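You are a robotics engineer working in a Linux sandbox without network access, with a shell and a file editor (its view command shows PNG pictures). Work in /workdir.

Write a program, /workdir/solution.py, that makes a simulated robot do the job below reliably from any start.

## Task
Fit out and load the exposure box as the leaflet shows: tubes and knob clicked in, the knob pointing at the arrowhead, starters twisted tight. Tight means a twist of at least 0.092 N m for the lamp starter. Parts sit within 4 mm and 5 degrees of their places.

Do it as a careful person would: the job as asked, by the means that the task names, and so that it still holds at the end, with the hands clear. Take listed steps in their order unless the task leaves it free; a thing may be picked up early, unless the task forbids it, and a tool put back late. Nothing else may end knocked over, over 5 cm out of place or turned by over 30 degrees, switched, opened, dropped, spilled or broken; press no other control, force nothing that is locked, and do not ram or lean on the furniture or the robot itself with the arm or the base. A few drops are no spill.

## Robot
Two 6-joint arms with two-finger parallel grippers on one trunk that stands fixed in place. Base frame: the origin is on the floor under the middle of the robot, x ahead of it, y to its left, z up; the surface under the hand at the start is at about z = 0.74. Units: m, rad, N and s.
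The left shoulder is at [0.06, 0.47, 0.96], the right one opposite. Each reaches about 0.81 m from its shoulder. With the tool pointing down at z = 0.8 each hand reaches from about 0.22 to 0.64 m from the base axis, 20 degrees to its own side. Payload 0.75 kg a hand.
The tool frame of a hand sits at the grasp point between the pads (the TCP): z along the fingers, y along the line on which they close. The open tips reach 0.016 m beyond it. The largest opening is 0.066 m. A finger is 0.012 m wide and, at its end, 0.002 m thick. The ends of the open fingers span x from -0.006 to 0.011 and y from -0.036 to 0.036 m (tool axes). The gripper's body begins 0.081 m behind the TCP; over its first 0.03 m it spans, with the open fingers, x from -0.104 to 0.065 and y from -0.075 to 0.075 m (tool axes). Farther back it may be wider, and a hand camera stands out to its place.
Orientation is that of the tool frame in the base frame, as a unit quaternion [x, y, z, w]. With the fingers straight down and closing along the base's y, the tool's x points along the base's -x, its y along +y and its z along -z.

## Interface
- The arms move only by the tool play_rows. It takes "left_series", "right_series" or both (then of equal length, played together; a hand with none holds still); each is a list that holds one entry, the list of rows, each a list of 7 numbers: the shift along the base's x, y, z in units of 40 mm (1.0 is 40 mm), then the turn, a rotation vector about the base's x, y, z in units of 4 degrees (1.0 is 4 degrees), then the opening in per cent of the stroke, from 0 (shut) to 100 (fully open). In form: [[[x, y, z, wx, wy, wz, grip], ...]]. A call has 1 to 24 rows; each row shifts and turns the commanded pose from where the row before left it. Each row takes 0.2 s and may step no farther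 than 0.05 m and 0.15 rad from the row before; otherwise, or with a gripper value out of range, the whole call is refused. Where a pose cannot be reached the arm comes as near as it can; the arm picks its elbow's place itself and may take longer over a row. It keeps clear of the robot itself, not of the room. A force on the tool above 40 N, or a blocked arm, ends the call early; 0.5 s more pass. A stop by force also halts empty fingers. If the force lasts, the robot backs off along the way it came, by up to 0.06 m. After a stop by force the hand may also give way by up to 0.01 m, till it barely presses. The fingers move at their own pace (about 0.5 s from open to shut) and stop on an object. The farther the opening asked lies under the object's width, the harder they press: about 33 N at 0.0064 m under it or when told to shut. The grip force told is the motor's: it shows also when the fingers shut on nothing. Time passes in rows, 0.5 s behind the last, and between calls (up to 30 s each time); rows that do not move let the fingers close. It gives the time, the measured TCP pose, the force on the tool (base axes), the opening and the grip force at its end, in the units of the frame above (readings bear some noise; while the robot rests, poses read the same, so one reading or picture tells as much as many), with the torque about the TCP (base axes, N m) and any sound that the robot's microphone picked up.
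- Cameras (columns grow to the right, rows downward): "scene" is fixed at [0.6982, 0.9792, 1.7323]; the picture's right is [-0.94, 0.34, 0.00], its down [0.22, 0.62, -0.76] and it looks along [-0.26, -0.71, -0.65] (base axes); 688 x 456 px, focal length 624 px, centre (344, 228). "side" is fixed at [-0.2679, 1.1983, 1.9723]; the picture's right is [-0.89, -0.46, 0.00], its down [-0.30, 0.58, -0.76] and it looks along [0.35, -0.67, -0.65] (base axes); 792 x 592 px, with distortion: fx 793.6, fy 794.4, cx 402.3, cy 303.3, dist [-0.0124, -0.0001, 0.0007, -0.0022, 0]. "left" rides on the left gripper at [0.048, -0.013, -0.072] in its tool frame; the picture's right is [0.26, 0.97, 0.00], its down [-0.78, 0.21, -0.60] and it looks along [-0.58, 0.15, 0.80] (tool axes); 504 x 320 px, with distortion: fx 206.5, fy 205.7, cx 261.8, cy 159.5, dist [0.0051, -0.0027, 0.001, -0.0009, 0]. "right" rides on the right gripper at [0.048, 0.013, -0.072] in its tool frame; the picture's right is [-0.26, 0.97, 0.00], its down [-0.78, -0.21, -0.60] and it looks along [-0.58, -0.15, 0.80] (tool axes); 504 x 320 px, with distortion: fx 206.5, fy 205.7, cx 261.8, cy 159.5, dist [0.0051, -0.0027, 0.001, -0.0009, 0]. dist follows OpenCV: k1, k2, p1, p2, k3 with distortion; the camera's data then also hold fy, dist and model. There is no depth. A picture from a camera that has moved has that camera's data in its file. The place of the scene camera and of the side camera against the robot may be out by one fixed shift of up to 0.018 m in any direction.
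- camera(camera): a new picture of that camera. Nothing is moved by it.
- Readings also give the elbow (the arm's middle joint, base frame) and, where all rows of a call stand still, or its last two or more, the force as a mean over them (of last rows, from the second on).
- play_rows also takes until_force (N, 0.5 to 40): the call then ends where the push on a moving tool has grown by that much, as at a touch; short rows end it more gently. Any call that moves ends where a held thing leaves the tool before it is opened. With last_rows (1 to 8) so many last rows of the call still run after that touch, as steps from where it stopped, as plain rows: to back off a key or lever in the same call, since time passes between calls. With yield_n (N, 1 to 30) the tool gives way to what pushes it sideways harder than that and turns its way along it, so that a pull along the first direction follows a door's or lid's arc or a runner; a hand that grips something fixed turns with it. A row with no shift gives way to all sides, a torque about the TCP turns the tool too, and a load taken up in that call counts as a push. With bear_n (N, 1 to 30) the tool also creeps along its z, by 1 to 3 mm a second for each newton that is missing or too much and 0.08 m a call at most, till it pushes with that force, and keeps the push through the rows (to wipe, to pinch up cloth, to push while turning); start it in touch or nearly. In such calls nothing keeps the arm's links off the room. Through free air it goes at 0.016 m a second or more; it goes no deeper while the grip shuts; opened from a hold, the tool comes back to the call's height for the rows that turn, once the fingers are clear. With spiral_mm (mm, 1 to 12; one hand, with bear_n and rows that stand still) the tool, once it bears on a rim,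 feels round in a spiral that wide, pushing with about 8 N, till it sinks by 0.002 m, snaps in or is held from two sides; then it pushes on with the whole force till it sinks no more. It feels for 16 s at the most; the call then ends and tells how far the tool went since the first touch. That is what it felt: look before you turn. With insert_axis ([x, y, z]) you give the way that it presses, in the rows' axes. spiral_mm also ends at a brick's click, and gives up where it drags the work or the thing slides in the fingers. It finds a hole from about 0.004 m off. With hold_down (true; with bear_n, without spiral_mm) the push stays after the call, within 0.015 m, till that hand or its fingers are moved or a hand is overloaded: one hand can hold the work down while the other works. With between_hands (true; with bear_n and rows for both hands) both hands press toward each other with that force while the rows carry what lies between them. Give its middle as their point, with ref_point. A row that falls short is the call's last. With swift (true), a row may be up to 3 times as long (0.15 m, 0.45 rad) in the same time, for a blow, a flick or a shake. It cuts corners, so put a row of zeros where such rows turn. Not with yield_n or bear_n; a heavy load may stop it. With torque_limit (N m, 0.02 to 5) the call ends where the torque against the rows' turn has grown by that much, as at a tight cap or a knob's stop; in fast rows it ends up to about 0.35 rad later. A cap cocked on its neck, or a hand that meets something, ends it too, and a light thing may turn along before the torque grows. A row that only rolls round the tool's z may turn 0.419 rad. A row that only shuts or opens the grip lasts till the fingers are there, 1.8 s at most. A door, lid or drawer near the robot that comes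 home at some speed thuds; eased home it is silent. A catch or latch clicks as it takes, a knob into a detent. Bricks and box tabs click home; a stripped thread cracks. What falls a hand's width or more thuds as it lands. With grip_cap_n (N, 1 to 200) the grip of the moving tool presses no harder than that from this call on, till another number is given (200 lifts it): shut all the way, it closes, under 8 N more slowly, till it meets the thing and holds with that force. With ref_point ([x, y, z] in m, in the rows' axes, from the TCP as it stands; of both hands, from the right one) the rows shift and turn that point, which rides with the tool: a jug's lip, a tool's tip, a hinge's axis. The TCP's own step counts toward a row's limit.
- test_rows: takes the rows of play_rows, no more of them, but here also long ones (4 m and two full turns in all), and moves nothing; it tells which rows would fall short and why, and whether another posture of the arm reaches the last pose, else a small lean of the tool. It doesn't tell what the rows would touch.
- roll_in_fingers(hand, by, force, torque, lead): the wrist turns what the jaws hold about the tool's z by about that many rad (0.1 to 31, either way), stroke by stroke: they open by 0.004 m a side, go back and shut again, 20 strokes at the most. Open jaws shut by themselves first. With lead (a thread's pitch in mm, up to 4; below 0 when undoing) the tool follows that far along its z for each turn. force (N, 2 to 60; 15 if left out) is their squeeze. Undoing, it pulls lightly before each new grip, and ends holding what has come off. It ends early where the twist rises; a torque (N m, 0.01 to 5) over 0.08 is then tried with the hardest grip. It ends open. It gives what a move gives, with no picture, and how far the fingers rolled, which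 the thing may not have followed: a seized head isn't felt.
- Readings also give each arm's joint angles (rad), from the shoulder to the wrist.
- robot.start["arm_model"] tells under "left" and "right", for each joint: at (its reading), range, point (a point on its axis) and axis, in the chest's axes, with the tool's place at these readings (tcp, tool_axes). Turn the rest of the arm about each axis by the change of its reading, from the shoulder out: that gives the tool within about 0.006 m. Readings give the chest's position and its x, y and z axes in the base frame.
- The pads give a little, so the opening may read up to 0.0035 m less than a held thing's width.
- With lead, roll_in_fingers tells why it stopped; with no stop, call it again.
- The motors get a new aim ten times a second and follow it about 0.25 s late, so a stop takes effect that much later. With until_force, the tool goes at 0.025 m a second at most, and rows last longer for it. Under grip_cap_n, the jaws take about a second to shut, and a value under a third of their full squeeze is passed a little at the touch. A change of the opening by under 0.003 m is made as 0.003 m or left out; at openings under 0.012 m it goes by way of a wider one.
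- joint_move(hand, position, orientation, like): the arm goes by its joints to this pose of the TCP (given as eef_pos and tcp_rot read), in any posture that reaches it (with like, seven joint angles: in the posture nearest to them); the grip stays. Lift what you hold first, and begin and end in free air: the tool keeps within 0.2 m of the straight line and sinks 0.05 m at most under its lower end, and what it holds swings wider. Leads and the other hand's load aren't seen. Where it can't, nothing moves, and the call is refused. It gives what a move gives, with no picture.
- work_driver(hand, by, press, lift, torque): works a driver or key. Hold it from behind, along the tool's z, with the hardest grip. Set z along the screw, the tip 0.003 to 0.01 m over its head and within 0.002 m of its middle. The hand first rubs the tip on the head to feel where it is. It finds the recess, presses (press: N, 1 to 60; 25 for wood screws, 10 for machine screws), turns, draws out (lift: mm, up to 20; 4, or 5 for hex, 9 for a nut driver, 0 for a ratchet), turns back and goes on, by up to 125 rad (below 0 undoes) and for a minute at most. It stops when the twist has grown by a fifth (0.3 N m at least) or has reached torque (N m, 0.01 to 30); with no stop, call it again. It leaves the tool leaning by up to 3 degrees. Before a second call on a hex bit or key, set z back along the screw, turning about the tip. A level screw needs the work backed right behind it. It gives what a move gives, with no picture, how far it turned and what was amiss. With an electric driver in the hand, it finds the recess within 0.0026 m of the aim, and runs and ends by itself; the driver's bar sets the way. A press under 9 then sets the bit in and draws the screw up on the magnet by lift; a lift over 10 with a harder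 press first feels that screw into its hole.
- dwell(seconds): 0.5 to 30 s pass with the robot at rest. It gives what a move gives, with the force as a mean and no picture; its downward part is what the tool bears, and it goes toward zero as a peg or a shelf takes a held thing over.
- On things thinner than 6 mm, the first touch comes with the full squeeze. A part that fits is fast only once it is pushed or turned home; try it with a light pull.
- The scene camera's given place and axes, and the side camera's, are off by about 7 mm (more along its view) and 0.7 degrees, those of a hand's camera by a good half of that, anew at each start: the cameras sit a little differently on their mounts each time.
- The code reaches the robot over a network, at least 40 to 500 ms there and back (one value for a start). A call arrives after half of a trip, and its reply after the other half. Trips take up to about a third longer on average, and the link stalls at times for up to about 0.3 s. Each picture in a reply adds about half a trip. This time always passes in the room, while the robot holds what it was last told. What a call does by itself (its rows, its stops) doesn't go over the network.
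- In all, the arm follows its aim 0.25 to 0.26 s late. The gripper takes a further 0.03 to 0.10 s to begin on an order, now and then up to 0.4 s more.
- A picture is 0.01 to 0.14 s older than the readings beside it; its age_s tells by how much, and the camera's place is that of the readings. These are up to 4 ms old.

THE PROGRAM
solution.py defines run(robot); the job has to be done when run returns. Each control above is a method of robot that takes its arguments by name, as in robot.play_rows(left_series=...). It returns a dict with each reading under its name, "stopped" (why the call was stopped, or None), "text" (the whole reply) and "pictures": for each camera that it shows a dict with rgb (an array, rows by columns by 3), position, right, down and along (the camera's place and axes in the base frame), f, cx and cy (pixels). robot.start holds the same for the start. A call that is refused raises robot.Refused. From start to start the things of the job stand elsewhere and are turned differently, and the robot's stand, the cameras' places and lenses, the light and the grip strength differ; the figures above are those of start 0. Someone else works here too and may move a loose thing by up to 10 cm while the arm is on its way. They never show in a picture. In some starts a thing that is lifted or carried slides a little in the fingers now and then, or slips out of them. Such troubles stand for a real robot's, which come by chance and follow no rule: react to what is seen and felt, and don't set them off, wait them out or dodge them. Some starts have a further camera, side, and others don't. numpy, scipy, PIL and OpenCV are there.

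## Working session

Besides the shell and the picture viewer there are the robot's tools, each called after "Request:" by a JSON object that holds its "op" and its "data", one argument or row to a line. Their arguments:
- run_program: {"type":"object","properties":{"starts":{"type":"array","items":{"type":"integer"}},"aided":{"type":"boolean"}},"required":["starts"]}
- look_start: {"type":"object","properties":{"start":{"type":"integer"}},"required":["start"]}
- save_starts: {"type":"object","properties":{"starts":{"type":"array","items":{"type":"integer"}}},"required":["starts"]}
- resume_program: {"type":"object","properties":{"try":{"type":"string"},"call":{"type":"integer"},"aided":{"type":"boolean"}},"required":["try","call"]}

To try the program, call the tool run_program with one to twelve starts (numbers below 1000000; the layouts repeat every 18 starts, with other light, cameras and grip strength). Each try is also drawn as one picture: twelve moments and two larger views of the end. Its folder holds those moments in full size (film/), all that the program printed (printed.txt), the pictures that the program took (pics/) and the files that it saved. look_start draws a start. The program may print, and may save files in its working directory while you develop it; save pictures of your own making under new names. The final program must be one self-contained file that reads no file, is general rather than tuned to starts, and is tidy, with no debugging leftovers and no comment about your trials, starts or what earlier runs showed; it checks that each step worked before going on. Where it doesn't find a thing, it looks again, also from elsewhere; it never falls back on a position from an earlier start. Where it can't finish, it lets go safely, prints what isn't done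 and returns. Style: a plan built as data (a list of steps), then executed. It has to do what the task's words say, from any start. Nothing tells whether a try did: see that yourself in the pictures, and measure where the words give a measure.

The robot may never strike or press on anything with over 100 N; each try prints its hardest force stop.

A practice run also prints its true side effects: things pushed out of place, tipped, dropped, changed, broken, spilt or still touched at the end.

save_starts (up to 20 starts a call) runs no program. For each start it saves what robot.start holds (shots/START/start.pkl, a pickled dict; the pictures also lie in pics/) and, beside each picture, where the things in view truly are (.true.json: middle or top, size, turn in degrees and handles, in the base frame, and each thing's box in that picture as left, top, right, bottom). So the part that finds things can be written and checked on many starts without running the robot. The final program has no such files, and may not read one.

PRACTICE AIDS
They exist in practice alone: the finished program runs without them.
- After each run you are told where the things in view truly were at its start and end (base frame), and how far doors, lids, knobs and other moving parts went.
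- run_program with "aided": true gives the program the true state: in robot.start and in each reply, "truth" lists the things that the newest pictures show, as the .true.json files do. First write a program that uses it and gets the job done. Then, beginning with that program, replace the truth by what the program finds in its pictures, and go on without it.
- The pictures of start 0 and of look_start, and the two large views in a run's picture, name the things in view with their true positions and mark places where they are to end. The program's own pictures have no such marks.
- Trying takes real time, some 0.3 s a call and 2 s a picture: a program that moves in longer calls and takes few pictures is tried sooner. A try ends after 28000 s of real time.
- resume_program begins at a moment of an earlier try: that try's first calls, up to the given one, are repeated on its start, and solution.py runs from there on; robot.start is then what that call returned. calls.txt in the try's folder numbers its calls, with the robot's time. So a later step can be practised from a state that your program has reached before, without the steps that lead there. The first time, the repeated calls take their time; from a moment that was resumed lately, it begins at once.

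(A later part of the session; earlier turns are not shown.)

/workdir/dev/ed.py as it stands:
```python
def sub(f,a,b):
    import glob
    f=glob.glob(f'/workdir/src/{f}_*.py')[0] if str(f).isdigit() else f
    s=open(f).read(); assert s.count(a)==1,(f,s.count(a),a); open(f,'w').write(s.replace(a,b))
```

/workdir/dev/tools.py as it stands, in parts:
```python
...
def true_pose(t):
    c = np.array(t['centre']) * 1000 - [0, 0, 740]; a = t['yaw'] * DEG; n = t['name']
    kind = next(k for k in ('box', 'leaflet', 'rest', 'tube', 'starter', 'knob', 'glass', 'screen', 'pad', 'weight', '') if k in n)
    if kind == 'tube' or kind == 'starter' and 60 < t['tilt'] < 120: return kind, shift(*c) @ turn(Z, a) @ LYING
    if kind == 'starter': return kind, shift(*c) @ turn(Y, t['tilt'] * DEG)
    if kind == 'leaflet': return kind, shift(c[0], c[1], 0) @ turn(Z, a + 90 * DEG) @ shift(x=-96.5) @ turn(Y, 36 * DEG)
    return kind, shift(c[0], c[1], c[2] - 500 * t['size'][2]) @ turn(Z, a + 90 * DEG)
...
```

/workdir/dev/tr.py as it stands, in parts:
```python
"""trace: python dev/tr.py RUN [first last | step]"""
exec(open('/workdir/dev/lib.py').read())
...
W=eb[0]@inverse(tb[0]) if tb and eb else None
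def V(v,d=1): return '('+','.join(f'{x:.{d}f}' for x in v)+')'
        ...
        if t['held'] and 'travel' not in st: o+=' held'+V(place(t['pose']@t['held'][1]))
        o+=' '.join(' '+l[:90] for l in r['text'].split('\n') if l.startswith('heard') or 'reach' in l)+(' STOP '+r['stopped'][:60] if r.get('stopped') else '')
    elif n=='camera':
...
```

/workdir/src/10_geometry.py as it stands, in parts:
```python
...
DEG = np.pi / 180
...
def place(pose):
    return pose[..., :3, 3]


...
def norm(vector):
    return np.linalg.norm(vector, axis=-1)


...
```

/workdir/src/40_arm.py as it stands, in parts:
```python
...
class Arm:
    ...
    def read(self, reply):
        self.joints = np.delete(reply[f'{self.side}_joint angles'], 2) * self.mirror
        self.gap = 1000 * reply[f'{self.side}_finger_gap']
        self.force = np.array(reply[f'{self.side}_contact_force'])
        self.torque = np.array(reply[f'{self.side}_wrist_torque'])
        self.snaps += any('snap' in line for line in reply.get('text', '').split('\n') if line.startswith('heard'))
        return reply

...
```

```bash
cd /workdir; python - <<'E'
exec(open('dev/ed.py').read())
sub('dev/tr.py',"""        o+=' '.join(' '+l[:90]""","""        if t['held'] and 'travel' not in st and W is not None and r.get('truth'):
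            P=t['pose']@t['held'][1]; T=[(W@true_pose(x)[1],x['tilt']) for x in r['truth'] if true_pose(x)[0]==t['held'][0]]
            if T: M,tl=min(T,key=lambda M:norm(place(M[0])-place(P))); o+=' true'+V(place(M))+f' {tl:.0f}'
        o+=' '.join(' '+l[:90]""")
E
python dev/tr.py 018_start29 438 452 | cut -c1-200; python dev/tr.py 018_start30 glass | cut -c1-200;  python dev/tr.py 018_start30 screen | cut -c1-200; python dev/tr.py 018_start30 pad | tail -12| cut -c1-200
```

```text
438 l fetch>close_on>grip (646.2,503.8,25.5) F(4,0,6) g11.5
439 l close_on>glide (643.1,502.7,41.5) err(-3.1,-1.1,-9.0) F(2,-1,-11) g11.5 held(659.6,431.6,16.0) true(657.1,432.6,15.0) 1
440 l lower_into>travel (559.7,150.8,103.4) err(0.6,-1.9,4.4)
441 l lower_into>glide (557.5,152.7,83.7) err(-1.6,0.0,0.7) F(3,-1,0) g11.5 held(484.6,152.3,58.1) true(485.1,152.9,57.0) 1
442 l lower_into>look_in_hand seen(0.0,0.0,0.0) inhand(0.7,0.8,-1.1)(-2.3,2.5,-0.5) est-true(0.3,0.3,2.0) tilt1.0
443 l settle>glide (559.3,151.1,79.4) err(0.2,-0.5,1.0) F(-20,9,-2) g11.5 held(486.3,151.2,57.5) true(486.1,151.9,56.0) 4
444 l lower_into>glide (559.7,151.4,71.5) err(0.6,-0.2,3.1) F(-8,5,6) g11.8 held(486.8,151.6,49.2) true(486.1,151.9,47.0) 1
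445 l lower_into>glide (559.0,151.1,70.7) err(-0.7,-0.3,-0.7) push9 F(10,-5,12) g11.8 held(486.1,151.5,48.4) true(486.1,151.9,46.0) 0
446 l lower_into>glide (559.9,150.5,71.4) err(0.7,-1.1,5.1) F(-25,14,4) g11.8 held(487.0,150.5,49.2) true(487.1,150.9,46.0) 0
447 l lower_into>glide (559.9,153.4,74.1) err(0.7,1.7,-5.3) F(1,-1,-11) g11.8 held(486.9,153.7,52.3) true(486.1,152.9,50.0) 1
448 l lower_into>look_in_hand seen(0.0,-0.0,0.0) inhand(0.2,0.3,1.2)(-1.3,2.5,-0.1) est-true(0.9,0.7,1.1) tilt1.0
449 l settle>glide (556.8,152.1,76.2) err(-2.6,-0.2,-1.8) F(15,-8,-9) g11.8 held(483.4,152.5,55.3) true(483.1,152.9,54.0) 3
450 l settle>nudge (559.2,151.6,76.2) err(0.5,-0.2,0.0) F(0,0,-4) g11.8 held(485.9,151.3,54.6) true(486.1,151.9,53.0) 3
451 l lower_into>glide (559.7,150.5,74.2) err(0.3,-1.7,6.2) F(3,-1,7) g11.8 held(486.5,149.6,52.5) true(486.1,150.9,52.0) 3
452 l lower_into>glide (560.5,151.7,74.4) err(0.8,1.2,0.2) push9 F(14,-7,10) g11.8 held(487.3,150.4,52.6) true(487.1,151.9,51.0) 2
395 r make_way>travel (325.6,-473.7,316.2) err(-1.4,-1.8,-0.9)
396 l fetch>travel (573.7,439.4,75.8) err(4.3,0.8,1.0)
397 l fetch
398 l close_on>glide (567.5,440.0,47.2) err(-0.9,-0.5,-1.1) F(3,-2,4) g25.4
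399 l close_on>glide (567.0,440.7,23.4) err(-1.3,0.1,-1.0) F(-9,0,4) g25.4
400 l fetch>close_on>grip (568.4,440.9,23.9) F(-5,0,6) g11.6
401 l close_on>glide (564.4,440.0,40.4) err(-3.9,-1.0,-8.4) F(2,-1,-10) g11.6 held(615.5,491.4,14.6) true(616.0,490.7,14.0) 2
402 l lower_into>travel (367.8,144.9,100.3) err(-2.3,1.3,2.7)
403 l lower_into>glide (369.6,143.1,81.9) err(-0.6,-0.4,0.3) F(-3,3,-1) g11.6 held(442.6,145.6,57.7) true(442.1,144.1,57.0) 1
404 l lower_into>look_in_hand seen(0.4,0.4,-0.5) inhand(-0.4,-0.3,0.4)(1.7,0.7,-0.4) est-true(0.1,1.1,0.3) tilt1.0
405 l settle>glide (369.7,146.6,73.8) err(-0.4,1.4,-4.5) F(10,-10,-8) g11.6 held(442.9,148.3,50.7) true(442.1,147.1,51.0) 0
406 l settle>glide (370.5,145.9,76.9) err(0.4,0.7,-1.5) F(10,-10,-9) g11.6 held(443.9,147.4,54.3) true(443.1,146.1,55.0) 1
407 l settle>nudge (371.1,145.1,76.9) err(0.3,-0.2,0.0) F(-1,1,-6) g11.6 held(444.5,146.5,54.5) true(444.1,145.1,55.0) 1
408 l settle>nudge (370.6,145.6,77.7) err(-0.1,0.4,0.9) F(-2,1,-7) g11.6 held(444.0,146.8,55.3) true(443.1,145.1,55.0) 1
409 l lower_into>glide (371.2,144.7,73.9) err(1.0,-0.5,5.6) F(-1,1,5) g11.8 held(444.8,146.2,52.1) true(444.1,145.1,51.0) 2
410 l lower_into>glide (369.7,145.7,71.3) err(-1.4,1.0,-2.6) push9 F(2,-2,1) g11.8 held(443.3,147.3,49.3) true(442.1,146.1,49.0) 1
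411 l lower_into>glide (371.2,142.9,79.6) err(1.5,-1.9,-0.2) F(0,-0,-11) g11.8 held(444.7,144.3,57.4) true(444.1,143.1,57.0) 1
412 l lower_into>look_in_hand seen(0.9,-0.0,-0.3) inhand(-0.6,-0.1,0.1)(0.2,0.1,0.0) est-true(0.5,0.6,0.3) tilt1.0
413 l settle>nudge (371.7,144.5,80.5) err(1.3,-0.5,0.9) F(2,-3,-6) g11.8 held(445.2,145.4,58.5) true(444.1,145.1,58.0) 1
414 l settle>nudge (370.0,144.2,80.0) err(-0.2,-0.8,-0.5) F(6,-6,-5) g11.8 held(443.3,145.2,57.4) true(443.1,145.1,57.0) 1
415 l settle>nudge (369.6,146.8,79.5) err(-0.6,1.7,-0.5) F(3,-2,-6) g11.8 held(443.0,148.0,56.9) true(443.1,147.1,57.0) 1
416 l settle>nudge (368.9,144.9,79.9) err(-1.4,-0.2,0.4) F(-2,2,-5) g11.8 held(442.2,146.1,57.0) true(441.1,145.1,57.0) 0
417 l settle>nudge (370.3,144.6,80.0) err(0.1,-0.5,0.0) F(0,-1,-5) g11.8 held(443.7,145.6,57.5) true(443.1,145.1,57.0) 1
418 l lower_into>glide (371.1,145.2,72.7) err(0.4,-0.1,4.4) F(-0,-1,2) g11.8 held(444.6,146.0,51.0) true(444.1,145.1,51.0) 2
419 l lower_into>glide (369.9,146.6,70.1) err(-1.1,1.4,-2.6) push9 F(1,-2,3) g11.8 held(443.5,147.4,48.3) true(443.1,147.1,48.0) 1
420 l lower_into>glide (371.1,144.6,70.3) err(0.5,-0.7,3.9) F(-9,10,0) g11.8 held(444.7,145.4,48.4) true(444.1,145.1,47.0) 1
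421 l let_go>glide (370.7,144.7,69.4) err(-0.4,0.0,-0.9) F(-1,-1,-6) g11.8 held(444.2,145.5,47.3) true(444.1,145.1,47.0) 1
422 l let_go>grip (371.6,145.5,69.4) F(2,-2,-4) g17.8 held(445.3,146.2,47.8) true(444.1,145.1,46.0) 0
423 l let_go>glide (374.5,143.9,125.6) err(2.9,-1.6,6.1) F(0,-1,-8) g17.8
424 l misfit seen(-0.4,0.4,-0.5) misfit 3.0 0.4 leg ('left', 7, 18, 0, ([371., 425.,  -0.]), ([443., 146.,  51.]), True)
425 l fetch>travel (421.4,402.7,82.1) err(1.3,0.8,-0.6)
426 l fetch
427 l close_on>glide (420.9,403.6,57.2) err(0.2,1.3,1.0) F(2,0,5) g32.8
428 l settle>nudge (420.3,402.6,56.5) err(-0.3,0.3,-0.7) F(-4,1,-1) g32.8
429 l close_on>glide (421.0,402.5,32.4) err(0.4,0.2,0.2) F(0,-1,5) g32.8
430 l fetch>close_on>grip (420.6,402.6,31.7) F(-3,0,5) g17.4
431 l close_on>glide (421.5,402.4,56.4) err(0.9,-0.2,-0.3) F(1,-0,-8) g17.4 held(372.4,426.5,24.1) true(371.8,425.3,25.0) 0
432 l lower_into>travel (497.5,141.6,121.5) err(-0.1,-1.6,3.0)
433 l lower_into>glide (496.6,145.2,101.3) err(-1.0,1.9,-1.2) F(-1,1,3) g17.4 held(442.2,148.1,68.8) true(442.1,147.1,69.0) 0
434 l lower_into>look_in_hand seen(0.0,-0.2,0.2) inhand(-0.5,0.0,0.4)(0.0,-1.0,-0.1) est-true(0.1,0.5,-0.6) tilt0.0
435 l settle>nudge (497.1,143.6,102.3) err(-0.1,-0.2,0.9) F(-6,6,-3) g17.4 held(442.7,145.8,69.3) true(442.1,146.1,70.0) 0
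436 l lower_into>glide (499.7,141.8,94.1) err(2.0,-1.1,2.1) F(-14,11,-1) g17.4 held(445.4,144.4,61.0) true(444.1,144.1,62.0) 1
437 l lower_into>glide (498.8,141.4,84.1) err(1.2,-1.4,1.5) F(3,-2,4) g17.4 held(444.5,144.3,50.9) true(445.1,144.1,52.0) 1
438 l let_go>glide (499.6,140.3,85.5) err(0.8,-1.1,1.5) F(-10,7,-3) g17.4 held(445.4,143.1,52.3) true(446.1,143.1,54.0) 1
439 l let_go>grip (500.0,139.8,86.6) F(0,-0,-0) g26.4 held(445.9,142.4,53.2) true(446.1,143.1,51.0) 0
440 l let_go>glide (501.3,139.4,137.1) err(1.3,-0.4,0.4) F(6,-4,-5) g26.4
441 l misfit seen(-0.4,0.2,-0.2) misfit 3.0 1.2 leg ('right', 0, 14, 0, ([ 314., -216.,   -0.]), ([270.,   5.,   0.]), False)
462 l close_on>glide (271.4,7.9,63.0) err(-1.5,-0.1,-2.9) F(-0,1,-7) g15.4 held(268.3,8.1,21.1) true(269.8,7.5,23.0) 0
463 l lower_into>travel (450.4,146.6,147.0) err(2.8,1.7,4.0)
464 l lower_into>glide (445.0,145.5,124.7) err(-2.6,0.6,-2.3) F(2,-1,4) g15.4 held(443.0,145.6,82.8) true(443.1,145.1,83.0) 1
465 l lower_into>look_in_hand seen(0.4,-1.0,0.7) inhand(-0.9,0.0,-0.6)(0.1,0.1,-0.4) est-true(0.8,0.5,0.4) tilt1.0
466 l settle>nudge (446.1,144.3,123.7) err(-0.8,0.4,-1.0) F(-6,4,-3) g15.4 held(445.2,144.3,82.4) true(444.1,144.1,83.0) 1
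467 l settle>nudge (446.9,143.6,123.8) err(-0.0,-0.2,0.0) F(-3,2,-1) g15.4 held(446.1,143.4,82.4) true(445.1,143.1,83.0) 2
468 l lower_into>glide (447.1,143.5,115.2) err(0.2,-0.2,-0.9) F(1,-1,3) g15.4 held(446.2,143.6,73.8) true(446.1,143.1,74.0) 2
469 l lower_into>glide (448.3,142.7,95.7) err(1.4,-1.0,2.1) F(0,-0,6) g15.4 held(447.4,142.8,54.4) true(447.1,143.1,54.0) 1
470 l let_go>glide (448.5,142.6,97.1) err(0.2,-0.1,1.4) F(-5,4,-2) g15.4 held(447.5,142.8,55.8) true(447.1,143.1,55.0) 1
471 l let_go>grip (448.8,141.9,97.6) F(-5,4,-3) g22.3 held(447.8,142.0,56.3) true(447.1,143.1,53.0) 0
472 l let_go>glide (450.4,140.5,149.8) err(1.6,-1.4,2.2) F(1,0,-6) g22.3
473 l misfit seen(0.5,-2.1,-0.7) misfit 1.5 1.2 leg ('right', 0, 44, 0, ([ 550., -318.,    0.]), ([270., -25.,   0.]), False)
```

```bash
cd /workdir; python - <<'E'
exec(open('dev/ed.py').read())
sub('dev/tr.py',"o+=' true'+V(place(M))+f' {tl:.0f}'","o+=' true'+V(place(M))+f' {tl:.0f}'+(f' yaw{np.arctan2(M[1,0],M[0,0])/DEG:.0f}/{np.arctan2(P[1,0],P[0,0])/DEG:.0f}' if t['held'][0] in('knob','screen','pad','glass') else '')")
E
python dev/tr.py 018_start29 414 430 | cut -c1-200; python dev/tr.py 018_start18 343 362 | cut -c1-200;  python dev/tr.py 018_start18 460 476 | cut -c1-200
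```

```text
414 r fetch>close_on>grip (348.0,-313.3,21.7) F(2,2,4) g29.0
415 r close_on>glide (348.7,-313.4,46.3) err(0.7,-0.2,-0.3) F(-2,0,-8) g29.0 held(348.7,-317.3,24.4) true(349.9,-317.6,25.5) 0 yaw-92/-92
416 r lower_into>travel (425.1,-29.8,93.7) err(0.2,1.5,5.0)
417 r lower_into>glide (424.0,-31.2,72.7) err(-1.0,0.1,-0.0) F(1,1,3) g29.0 held(428.0,-31.1,50.8) true(428.8,-31.3,51.5) 0 yaw1/0
418 r lower_into>look_in_hand seen(-0.7,0.3,0.2) inhand(0.2,-0.2,-1.7)(-0.1,1.4,3.7) est-true(-0.6,0.3,1.0) tilt0.0
419 r settle>glide (424.2,-30.5,71.9) err(-0.4,0.9,1.6) F(-14,-17,1) g29.0 held(427.7,-30.0,51.6) true(428.8,-30.3,50.5) 2 yaw5/1
420 r settle>nudge (424.7,-32.6,72.5) err(0.1,-1.3,0.6) F(-8,-11,-1) g29.0 held(428.2,-32.3,52.2) true(428.8,-32.3,51.5) 2 yaw4/0
421 r settle>nudge (425.9,-29.7,71.9) err(1.3,1.6,-0.6) F(8,9,-0) g29.0 held(429.6,-29.1,51.6) true(429.8,-29.3,51.5) 1 yaw5/0
422 r settle>nudge (425.2,-31.1,71.3) err(0.6,0.2,-0.6) F(9,11,-1) g29.0 held(428.8,-30.6,51.0) true(428.8,-30.3,50.5) 1 yaw5/0
423 r lower_into>glide (423.8,-31.6,59.5) err(-0.8,-0.2,-0.8) F(3,4,5) g29.0 held(427.3,-31.1,39.2) true(427.8,-31.3,39.5) 2 yaw5/1
424 r lower_into>glide (425.2,-30.5,57.5) err(0.7,0.9,2.2) F(-10,-14,4) g29.0 held(428.8,-30.0,37.2) true(428.8,-30.3,35.5) 2 yaw5/0
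425 r push_till_snap>glide (425.0,-30.8,56.3) err(0.1,0.2,1.1) push14 F(10,11,15) g29.0 held(428.6,-30.2,36.1) true(428.8,-30.3,35.5) 2 yaw5/0
426 r push_till_snap>glide (424.5,-31.4,55.5) err(-0.3,-0.3,0.2) push21 F(9,10,20) g29.0 held(428.1,-30.9,35.2) true(427.8,-31.3,34.5) 0 yaw5/0 heard: snap
427 r let_go>glide (424.7,-31.2,55.8) err(0.2,0.2,0.3) F(-4,-4,-4) g29.0 held(428.3,-30.7,35.5) true(427.8,-31.3,34.5) 0 yaw5/0
428 r click_in>let_go>grip (423.3,-31.1,55.8) F(-4,-5,-1) g37.0 held(426.8,-30.6,35.5) true(427.8,-31.3,34.5) 0 yaw5/1
429 r let_go>glide (422.8,-32.1,105.6) err(-0.5,-1.1,-0.2) F(-2,-3,-5) g37.0
430 r misfit seen(-0.8,1.0,-0.1) misfit 0.6 5.1 leg ('left', 8, 10, 12, ([661., 434.,  -0.]), ([486., 152.,  46.]), True)
344 r lower_into>travel (311.1,-177.8,90.4) err(1.7,0.9,3.5)
345 r lower_into>glide (310.3,-176.6,73.0) err(0.9,2.2,2.2) F(1,2,4) g28.8 held(313.4,-176.3,53.0) true(314.4,-176.6,53.5) 1 yaw1/1
346 r lower_into>look_in_hand seen(-0.6,0.1,0.7) inhand(0.2,-0.2,-1.7)(-0.0,-0.0,-0.6) est-true(-0.8,0.5,1.2) tilt1.0
347 r settle>glide (308.9,-178.1,68.8) err(0.3,0.7,-0.1) F(2,2,5) g28.8 held(312.2,-177.8,50.5) true(313.4,-177.6,49.5) 0 yaw1/1
348 r settle>nudge (306.6,-179.6,68.8) err(-1.9,-0.9,0.0) F(-2,-2,-2) g28.8 held(309.8,-179.5,50.5) true(310.5,-179.7,49.5) 0 yaw1/1
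349 r settle>nudge (308.3,-178.1,69.3) err(-0.2,0.6,0.4) F(-3,-2,-1) g28.8 held(311.6,-177.9,50.9) true(312.5,-178.7,49.5) 0 yaw1/1
350 r lower_into>glide (309.9,-177.7,64.0) err(1.4,1.1,5.1) F(-3,-1,20) g28.8 held(313.4,-177.3,45.6) true(313.4,-177.6,45.5) 3 yaw1/1
351 r lower_into>glide (309.9,-177.7,63.6) err(-0.0,-0.0,-0.4) push9 F(2,4,19) g28.8 held(313.4,-177.3,45.2) true(314.4,-177.6,45.5) 5 yaw1/1
352 r lower_into>glide (309.8,-178.2,67.0) err(0.6,0.7,-2.2) F(-2,0,-7) g28.8 held(313.1,-178.0,48.6) true(313.5,-178.6,47.5) 5 yaw1/1
353 r lower_into>look_in_hand seen(-0.5,0.4,1.2) inhand(-0.4,0.0,-0.7)(-0.1,-3.5,0.2) est-true(-0.7,0.7,1.8) tilt5.0
354 r settle>glide (307.9,-179.2,67.5) err(-0.1,-0.7,-1.0) F(9,9,-5) g28.8 held(311.8,-178.8,50.0) true(312.5,-179.7,49.5) 2 yaw1/1
355 r lower_into>glide (309.4,-178.6,63.9) err(1.4,-0.1,5.4) F(-1,-1,16) g28.8 held(313.5,-178.1,46.5) true(313.5,-178.6,45.5) 1 yaw1/1
356 r lower_into>glide (308.8,-178.8,63.1) err(-0.6,-0.3,-0.8) push9 F(3,4,2) g28.8 held(312.8,-178.4,45.7) true(313.5,-178.6,44.5) 2 yaw1/1
357 r lower_into>glide (308.2,-180.1,68.6) err(-0.3,-1.2,0.3) F(-1,-2,-8) g28.8 held(312.2,-179.9,51.1) true(312.5,-179.7,50.5) 2 yaw1/1
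358 r lower_into>look_in_hand seen(-0.6,-0.8,0.7) inhand(-0.2,-0.0,0.1)(-0.0,-0.9,-0.1) est-true(-0.5,-0.2,0.5) tilt2.0
359 r settle>nudge (310.3,-178.6,69.5) err(1.2,1.1,0.9) F(2,4,-1) g28.8 held(314.2,-178.3,52.0) true(314.5,-178.6,51.5) 1 yaw1/1
360 r settle>nudge (307.9,-180.4,69.4) err(-1.2,-0.7,-0.1) F(-2,-1,-3) g28.8 held(311.6,-180.1,51.7) true(312.5,-180.7,50.5) 2 yaw1/1
361 r settle>nudge (310.4,-178.7,69.5) err(1.2,1.0,0.1) F(2,2,-0) g28.8 held(314.3,-178.4,51.9) true(315.5,-178.6,51.5) 1 yaw1/1
362 r settle>nudge (308.1,-180.6,69.4) err(-1.0,-0.8,-0.1) F(-1,0,-3) g28.8 held(311.8,-180.3,51.8) true(312.5,-180.7,51.5) 2 yaw1/1
460 r push_till_snap>glide (305.9,-179.5,54.6) err(-1.0,0.1,-0.2) push21 F(4,3,13) g29.2 held(310.5,-179.0,35.4) true(311.5,-179.7,35.5) 0 yaw1/1
461 r push_till_snap>glide (306.3,-179.4,54.3) err(-0.4,0.1,-0.5) push26 F(3,-0,16) g29.2 held(310.9,-178.9,35.0) true(311.5,-179.7,35.5) 0 yaw1/1
462 r push_till_snap>glide (306.3,-179.4,54.3) err(-0.6,0.0,-0.5) push30 F(5,3,20) g29.2 held(310.9,-178.9,35.0) true(311.5,-179.7,35.5) 0 yaw1/1
463 r let_go>glide (306.7,-179.2,55.1) err(0.4,0.1,0.8) F(-1,0,-0) g29.2 held(311.4,-178.8,35.8) true(311.5,-178.7,35.5) 0 yaw1/1
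464 r click_in>let_go>grip (306.9,-179.4,55.1) F(3,2,-1) g37.1 held(311.6,-178.9,35.9) true(311.5,-178.7,35.5) 0 yaw1/1
465 r let_go>glide (306.2,-179.3,104.8) err(-0.7,0.0,-0.3) F(-1,-2,-8) g37.1
466 r click_in>grip (305.9,-178.9,105.2) F(-0,-1,-8) g11.9
467 r settle>glide (307.7,-178.7,79.1) err(0.6,0.5,1.3) F(2,2,5) g11.9
468 r settle>nudge (305.7,-180.0,78.5) err(-1.2,-0.8,-0.6) F(2,3,-1) g11.9
469 r settle>nudge (307.0,-178.8,79.4) err(-0.0,0.5,0.7) F(-1,-0,0) g11.9
470 r click_in>glide (307.9,-178.7,70.4) err(0.8,0.5,0.6) F(2,4,6) g11.9
471 r push_till_snap>glide (306.6,-178.9,68.9) err(-1.0,0.1,1.1) push14 F(-1,-1,10) g11.9
472 r push_till_snap>glide (306.8,-179.2,68.8) err(-0.0,-0.1,1.0) push21 F(2,2,18) g11.9
473 r push_till_snap>glide (306.8,-179.2,68.8) err(-0.2,0.0,1.0) push26 F(-0,-0,21) g11.9
474 r push_till_snap>glide (306.7,-178.4,68.5) err(-0.3,0.8,0.7) push30 F(4,6,24) g11.9 heard: snap
475 r click_in>glide (307.7,-178.6,117.6) err(1.0,-0.3,-0.8) F(-1,-1,-8) g11.9
476 r misfit seen(-0.3,0.4,0.5) misfit 0.4 0.7 leg ('left', 14, 10, 3, ([541., 312.,   0.]), ([367.,   5.,  46.]), True)
```

```bash
cd /workdir; ls; wc -l src/*
```

```text
build.sh
dev
pics
runs
shots
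solution.py
src
start0
tmp
  131 src/10_geometry.py
  165 src/20_shapes.py
  282 src/30_vision.py
  146 src/40_arm.py
  212 src/50_room.py
   86 src/60_motion.py
  142 src/65_survey.py
  133 src/70_planning.py
  111 src/80_handling.py
  161 src/85_fitting.py
   16 src/88_plan.py
   25 src/90_main.py
 1610 total
```

```bash
cd /workdir; cat src/10_geometry.py src/20_shapes.py
```

```text
"""Fits out and loads the exposure box.

Lengths are in mm and angles in rad. Poses are 4x4 matrices in the room frame, which has the axes of the
robot's base and its origin at the height of the table top.
"""
from dataclasses import dataclass, field
from functools import cached_property
from itertools import product

import cv2
import numpy as np
from scipy.optimize import least_squares
from scipy.spatial.transform import Rotation

# ---------------------------------------------------------------------------------------------------------------
# Geometry and kinematics
# ---------------------------------------------------------------------------------------------------------------

DEG = np.pi / 180
X, Y, Z = range(3)
UP = np.array([0.0, 0.0, 1.0])
TABLE_HEIGHT = 740.0

UPPER_ARM, FOREARM, WRIST_TO_TCP, ELBOW_SET = 305.94, 300.0, 199.7, np.arctan2(60, 300)
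JOINT_LOW = np.array([-2.9, -1.7, 0.40, -2.9, 0.2, -2.95])
JOINT_HIGH = np.array([2.9, 1.2, 2.95, 2.9, 2.1, 2.95])


def shift(x=0.0, y=0.0, z=0.0):
    """Translation; like turn, it gives a stack of poses for array arguments."""
    offset = np.stack(np.broadcast_arrays(x, y, z), -1)
    pose = np.tile(np.eye(4), offset.shape[:-1] + (1, 1))
    pose[..., :3, 3] = offset
    return pose


def turn(axis, angle):
    angle = np.asarray(angle, float)
    i, j = (axis + 1) % 3, (axis + 2) % 3
    pose = np.tile(np.eye(4), angle.shape + (1, 1))
    pose[..., i, i] = pose[..., j, j] = np.cos(angle)
    pose[..., j, i], pose[..., i, j] = np.sin(angle), -np.sin(angle)
    return pose


def inverse(pose):
    return np.linalg.inv(pose)


def place(pose):
    return pose[..., :3, 3]


def transform(pose, points):
    return np.asarray(points, float) @ np.swapaxes(pose[..., :3, :3], -1, -2) + place(pose)[..., None, :]


def from_vector(vector):
    """Pose from a shift and a rotation vector."""
    pose = shift(*vector[:3])
    pose[:3, :3] = Rotation.from_rotvec(vector[3:]).as_matrix()
    return pose


def to_vector(pose):
    return np.concatenate([place(pose), Rotation.from_matrix(pose[..., :3, :3]).as_rotvec()], -1)


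def difference(goal, pose):
    """Shift and rotation vector, in the room's axes, that take pose to goal."""
    vector = to_vector(goal @ inverse(pose))
    vector[..., :3] = place(goal) - place(pose)
    return vector


def displaced(pose, vector):
    """The reverse of difference."""
    return shift(*place(pose)) @ from_vector(vector) @ shift(*-place(pose)) @ pose


def norm(vector):
    return np.linalg.norm(vector, axis=-1)


def unit(vector):
    return vector / np.maximum(norm(vector), 1e-9)[..., None]


def angle_between(a, b):
    return np.arccos(np.clip((unit(a) * unit(b)).sum(-1), -1, 1))


def circle(count):
    return np.arange(count) * 2 * np.pi / count


def combine(first, second):
    """Every product of a pose of the first stack with one of the second."""
    return (first.reshape(-1, 1, 4, 4) @ second.reshape(1, -1, 4, 4)).reshape(-1, 4, 4)


def forward(joints):
    """Pose of the tool in the shoulder's frame."""
    q = np.moveaxis(joints, -1, 0)
    return (turn(Z, q[0]) @ turn(Y, q[1] + ELBOW_SET) @ shift(z=UPPER_ARM) @ turn(Y, q[2] - ELBOW_SET)
            @ shift(z=FOREARM) @ turn(Z, q[3]) @ turn(Y, q[4]) @ turn(Z, q[5]) @ shift(z=WRIST_TO_TCP))


def backward(pose):
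    """Joints for a tool pose in the shoulder's frame; beyond reach they come out with the elbow straight."""
    wrist = place(pose) - WRIST_TO_TCP * pose[..., :3, Z]
    span = np.minimum(norm(wrist), UPPER_ARM + FOREARM)
    yaw = np.arctan2(wrist[..., Y], wrist[..., X])
    pitch = np.arctan2(norm(wrist[..., :2]), wrist[..., Z])
    skew = UPPER_ARM ** 2 - FOREARM ** 2
    upper = pitch - np.arccos(np.clip((span ** 2 + skew) / (2 * UPPER_ARM * span), -1, 1)) - ELBOW_SET
    fore = pitch + np.arccos(np.clip((span ** 2 - skew) / (2 * FOREARM * span), -1, 1))
    rest = turn(Y, -fore) @ turn(Z, -yaw) @ pose
    return np.stack([yaw, upper, fore - upper, np.arctan2(rest[..., Y, Z], rest[..., X, Z]),
                     np.arccos(np.clip(rest[..., Z, Z], -1, 1)), np.arctan2(rest[..., Z, Y], -rest[..., Z, X])], -1)


def joint_margin(joints):
    return np.minimum(joints - JOINT_LOW, JOINT_HIGH - joints).min(-1)


def jacobian(joints):
    return difference(forward(joints + 1e-6 * np.eye(6)), forward(joints)).T / 1e-6


DOWN = turn(Y, np.pi)
# ---------------------------------------------------------------------------------------------------------------
# Models of the things
# ---------------------------------------------------------------------------------------------------------------


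class Shape:
    """Coloured blocks (xs, ys, zs, colour) and rods along z (x, y, radius, zs, colour)."""

    def __init__(self, blocks=(), rods=(), step=3.0):
        spans = np.sort(np.array([block[:3] for block in blocks], float).reshape(-1, 3, 2))
        self.low, self.high = spans[..., 0], spans[..., 1]
        self.rods = np.array([(x, y, r, *zs) for x, y, r, zs, _ in rods], float).reshape(-1, 5)
        self.colours = np.array([solid[-1] for solid in (*blocks, *rods)] + ['none'])
        self.step = step
        points, tangents = [], []
        for span, axis, i, j in product(spans, range(3), (0, 1), (0, 1)):
            run = self.spread(*span[axis])
            edge = np.tile(np.roll([0, span[(axis + 1) % 3, i], span[(axis + 2) % 3, j]], axis), (len(run), 1))
            edge[:, axis] = run
            points.append(edge)
            tangents.append(np.tile(np.eye(3)[axis], (len(run), 1)))
        for x, y, radius, bottom, top in self.rods:
            angles = circle(int(9 * radius / step) + 4)
            for z in (bottom, top) if top - bottom > 1 else (top,):
                points.append(np.c_[x + radius * np.cos(angles), y + radius * np.sin(angles), z + 0 * angles])
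                tangents.append(np.c_[-np.sin(angles), np.cos(angles), 0 * angles])
        self.points, self.tangents = np.vstack(points), np.vstack(tangents)
        self.corners = np.array(list(product(*zip(self.points.min(0), self.points.max(0)))))
        self.middle = self.corners.mean(0)
        self.radius = norm(self.points - self.middle).max()

    def spread(self, low, high):
        count = int((high - low) / self.step + 0.5)
        return low + (np.arange(count) + 0.5) * (high - low) / max(count, 1)

    def edges(self, eye):
        """Points and tangents along all edges, with the rods' outlines as seen from the eye."""
        points, tangents = [self.points], [self.tangents]
        for (x, y, radius, bottom, top), side in product(self.rods, (-1, 1)):
            away = eye[:2] - (x, y)
            angle = np.arctan2(away[Y], away[X]) + side * np.arccos(radius / max(radius, norm(away)))
            run = np.outer(self.spread(bottom, top), UP)
            points.append(run + (x + radius * np.cos(angle), y + radius * np.sin(angle), 0))
            tangents.append(0 * run + UP)
        return np.vstack(points), np.vstack(tangents)

    def cast(self, eye, rays):
        """Depth, colour and face of the first surface on each ray."""
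        rays = np.where(np.abs(rays) < 1e-9, 1e-9, rays)
        a, b = (self.low - eye) / rays[:, None], (self.high - eye) / rays[:, None]
        entries = np.minimum(a, b)
        enter, leave, faces = [entries.max(2)], [np.maximum(a, b).min(2)], [entries.argmax(2)]
        away, square = eye[:2] - self.rods[:, :2], (rays[:, :2] ** 2).sum(1)[:, None]
        closest = -(rays[:, :2] @ away.T) / square
        chord = np.sqrt(np.maximum(closest ** 2 - ((away ** 2).sum(1) - self.rods[:, 2] ** 2) / square, 0))
        a, b = (self.rods[:, 3] - eye[Z]) / rays[:, 2:], (self.rods[:, 4] - eye[Z]) / rays[:, 2:]
        enter = np.hstack(enter + [np.maximum(closest - chord, np.minimum(a, b))])
        leave = np.hstack(leave + [np.minimum(closest + chord, np.maximum(a, b))])
        faces = np.hstack(faces + [np.where(np.minimum(a, b) > closest - chord, Z, 3)])
        depths = np.where((enter < leave) & (enter > 0), enter, 1e6)
        rows, first = np.arange(len(rays)), depths.argmin(1)
        missed = depths[rows, first] == 1e6
        return depths[rows, first], self.colours[np.where(missed, -1, first)], np.where(missed, -1, faces[rows, first])

    def distance(self, points):
        """Signed distance of the points from the surface."""
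        points = points[:, None]
        blocks = np.maximum(self.low - points, points - self.high)
        rods = np.stack([norm(points[..., :2] - self.rods[:, :2]) - self.rods[:, 2],
                         np.maximum(self.rods[:, 3] - points[..., Z], points[..., Z] - self.rods[:, 4])], -1)
        return np.hstack([norm(np.maximum(out, 0)) + np.minimum(out.max(2), 0) for out in (blocks, rods)]).min(1)


def mirrored(xs, ys, zs, colour, axis, about=0.0):
    spans = [xs, ys, zs]
    spans[axis] = [2 * about - value for value in spans[axis]]
    return [(xs, ys, zs, colour), (*spans, colour)]


def frame_bars(half_x, half_y, bar, zs, colour):
    return (mirrored((half_x - bar, half_x), (-half_y, half_y), zs, colour, X)
            + mirrored((bar - half_x, half_x - bar), (half_y - bar, half_y), zs, colour, Y))


WELL_Y, FLOOR_Z, PANEL_Z, LEDGE_Z, RIM_Z = 49.0, 8.8, 34.5, 46.0, 51.4
CLIP_XS, SOCKET_XS, SOCKET_Y, SHAFT = (-42.0, 0.0, 42.0), (-35.0, 10.0, 55.0), -93.0, (-58.0, -134.0)
PANE_Z, PIN_Y = 5.0, 42.0


def box_shape():
    """The origin is under the middle of the box; the panel is at its -y end and the arrowhead points along x."""
    half = [((-68, 68), (143, 159), (0, LEDGE_Z), 'teal'), ((-84, 84), (154, 159), (LEDGE_Z, RIM_Z), 'teal')]
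    half += mirrored((79, 84), (89, 154), (LEDGE_Z, RIM_Z), 'teal', X)
    for x in CLIP_XS:
        half += [((x - 11.3, x + 11.3), (117.8, 126.4), (FLOOR_Z, 30.7), 'white'),
                 ((x - 9, x + 9), (107, 117), (FLOOR_Z, 13), 'white')]
        half += mirrored((x + 8.5, x + 10.3), (107, 117), (FLOOR_Z, 22.4), 'white', X, x)
    blocks = [((-84, 84), (-159, -61), (0, PANEL_Z), 'teal'), ((-68, 68), (-45, 143), (0, FLOOR_Z), 'steel')]
    blocks += mirrored((68, 84), (-61, 159), (0, LEDGE_Z), 'teal', X)
    blocks += [block for solid in half for block in mirrored(*solid, Y, WELL_Y)]
    rods = [(*SHAFT, 3, (PANEL_Z, PANEL_Z + 10), 'steel')]
    for x in SOCKET_XS:
        rods += [(x, SOCKET_Y, 14.5, (PANEL_Z, PANEL_Z + 0.5), 'white'),
                 (x, SOCKET_Y, 10.8, (PANEL_Z, PANEL_Z + 0.51), 'teal')]
    return Shape(blocks, rods, step=4.0)


SHAPES = {
    'box': box_shape(),
    'leaflet': Shape([((-1, 0), (-210, 210), (0, 328), 'paper')], step=12.0),
    'stand': Shape([((-300, 170), (-750, 750), (0, 78), 'dark')],
                   [(60, y, 75, (80, 260), 'dark') for y in (-470, 470)], step=50.0),
    'tube': Shape(rods=[(0, 0, 8, (-68, -58), 'steel'), (0, 0, 8, (-58, 58), 'lilac'), (0, 0, 8, (58, 68), 'steel')],
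                  step=2.0),
    'starter': Shape(rods=[(0, 0, 10.5, (-17.5, 6), 'plastic'), (0, 0, 10.5, (6, 12), 'green'),
                           (0, 0, 10.5, (12, 17.5), 'plastic')], step=1.5),
    'knob': Shape([((0.5, 14), (-1.6, 1.6), (16, 16.8), 'plastic')],
                  [(0, 0, 15, (0, 15), 'black'), (0, 0, 14, (15, 16), 'black')], step=1.5),
    'glass': Shape(frame_bars(78, 104, 10, (0, 17.9), 'mirror') + frame_bars(78, 104, 10, (17.9, 18), 'metal')
                   + [((-68, 68), (-94, 94), (0, PANE_Z), 'pane')], [(12, 0, 11, (PANE_Z, PANE_Z + 0.1), 'dark')]),
    'screen': Shape(frame_bars(63.5, 89.5, 18, (0, 28), 'wood') + [((-45.5, 45.5), (-71.5, 71.5), (0, 3), 'pink')]),
    'pad': Shape([((-43, 43), (-69, 69), (0, 11), 'dark'), ((-43, 43), (-69, 69), (11, 21), 'ply'),
                  ((-24.5, 24.5), (-7, 7), (21, 50), 'brown')],
                 [(0, y, 3.5, (21, 50), 'steel') for y in (-PIN_Y, PIN_Y)]),
    'weight': Shape(rods=[(0, 0, 22, (0, 20), 'red'), (0, 0, 4.5, (19.6, 20.01), 'hole')], step=2.0),
}


@dataclass(eq=False)
class Thing:
    kind: str
    pose: np.ndarray
    fitted: bool = False
    doubt: float = np.inf

    @property
    def shape(self):
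        return SHAPES[self.kind]

    @property
    def middle(self):
        return transform(self.pose, [self.shape.middle])[0]


# Outline of the +y finger in the tool frame, with y counted from its pad.
FINGER_TIP = np.array([[8.3, 0.4, 17.2], [-1.5, 0.0, 15.4]])
FINGER_WAIST = np.array([[15.6, 17.6, -20.0], [-14.3, 3.5, -20.0]])
FINGER_ROOT = np.array([[20.0, 27.0, -45.0], [20.0, 6.0, -50.0], [-26.0, 6.5, -55.0], [-26.0, 27.0, -55.0]])
KNUCKLE = np.array([[26 + 7.5 * np.cos(a), y, -55 + 7.5 * np.sin(a)] for a in circle(12) for y in (6, 24)]
                   + [[x, y, -64] for x in (-30, 28) for y in (6, 24)])


def on_finger(points, gap, side):
    return (points + (0, gap / 2, 0)) * (1, side, 1)


def hand_spheres(gap):
    """Centres and radii of spheres that stand for the hand, in the tool frame."""
    finger = np.array([(x, y, z) for z in (16, 10, 3, -5, -14, -24, -36, -50)
                       for x in np.linspace(0.36 * z - 7.5, 11.7 - 0.2 * z, 3) for y in (0, 9.2 - 0.43 * z)])
    fingers = [(*point, 0) for side in (-1, 1) for point in on_finger(finger, gap, side)]
    body = [(x, y, -96, 20) for x in np.linspace(-89, 50, 7) for y in np.linspace(-60, 60, 6)]
    camera_and_rails = [(x, side * y, z, r) for x, y, z, r in ((55, 13, -78, 27), (0, 62, -72, 15)) for side in (-1, 1)]
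    spheres = np.array(fingers + body + camera_and_rails + [(0, 0, -145, 50), (0, 0, -200, 50)], float)
    return spheres[:, :3], spheres[:, 3]
```

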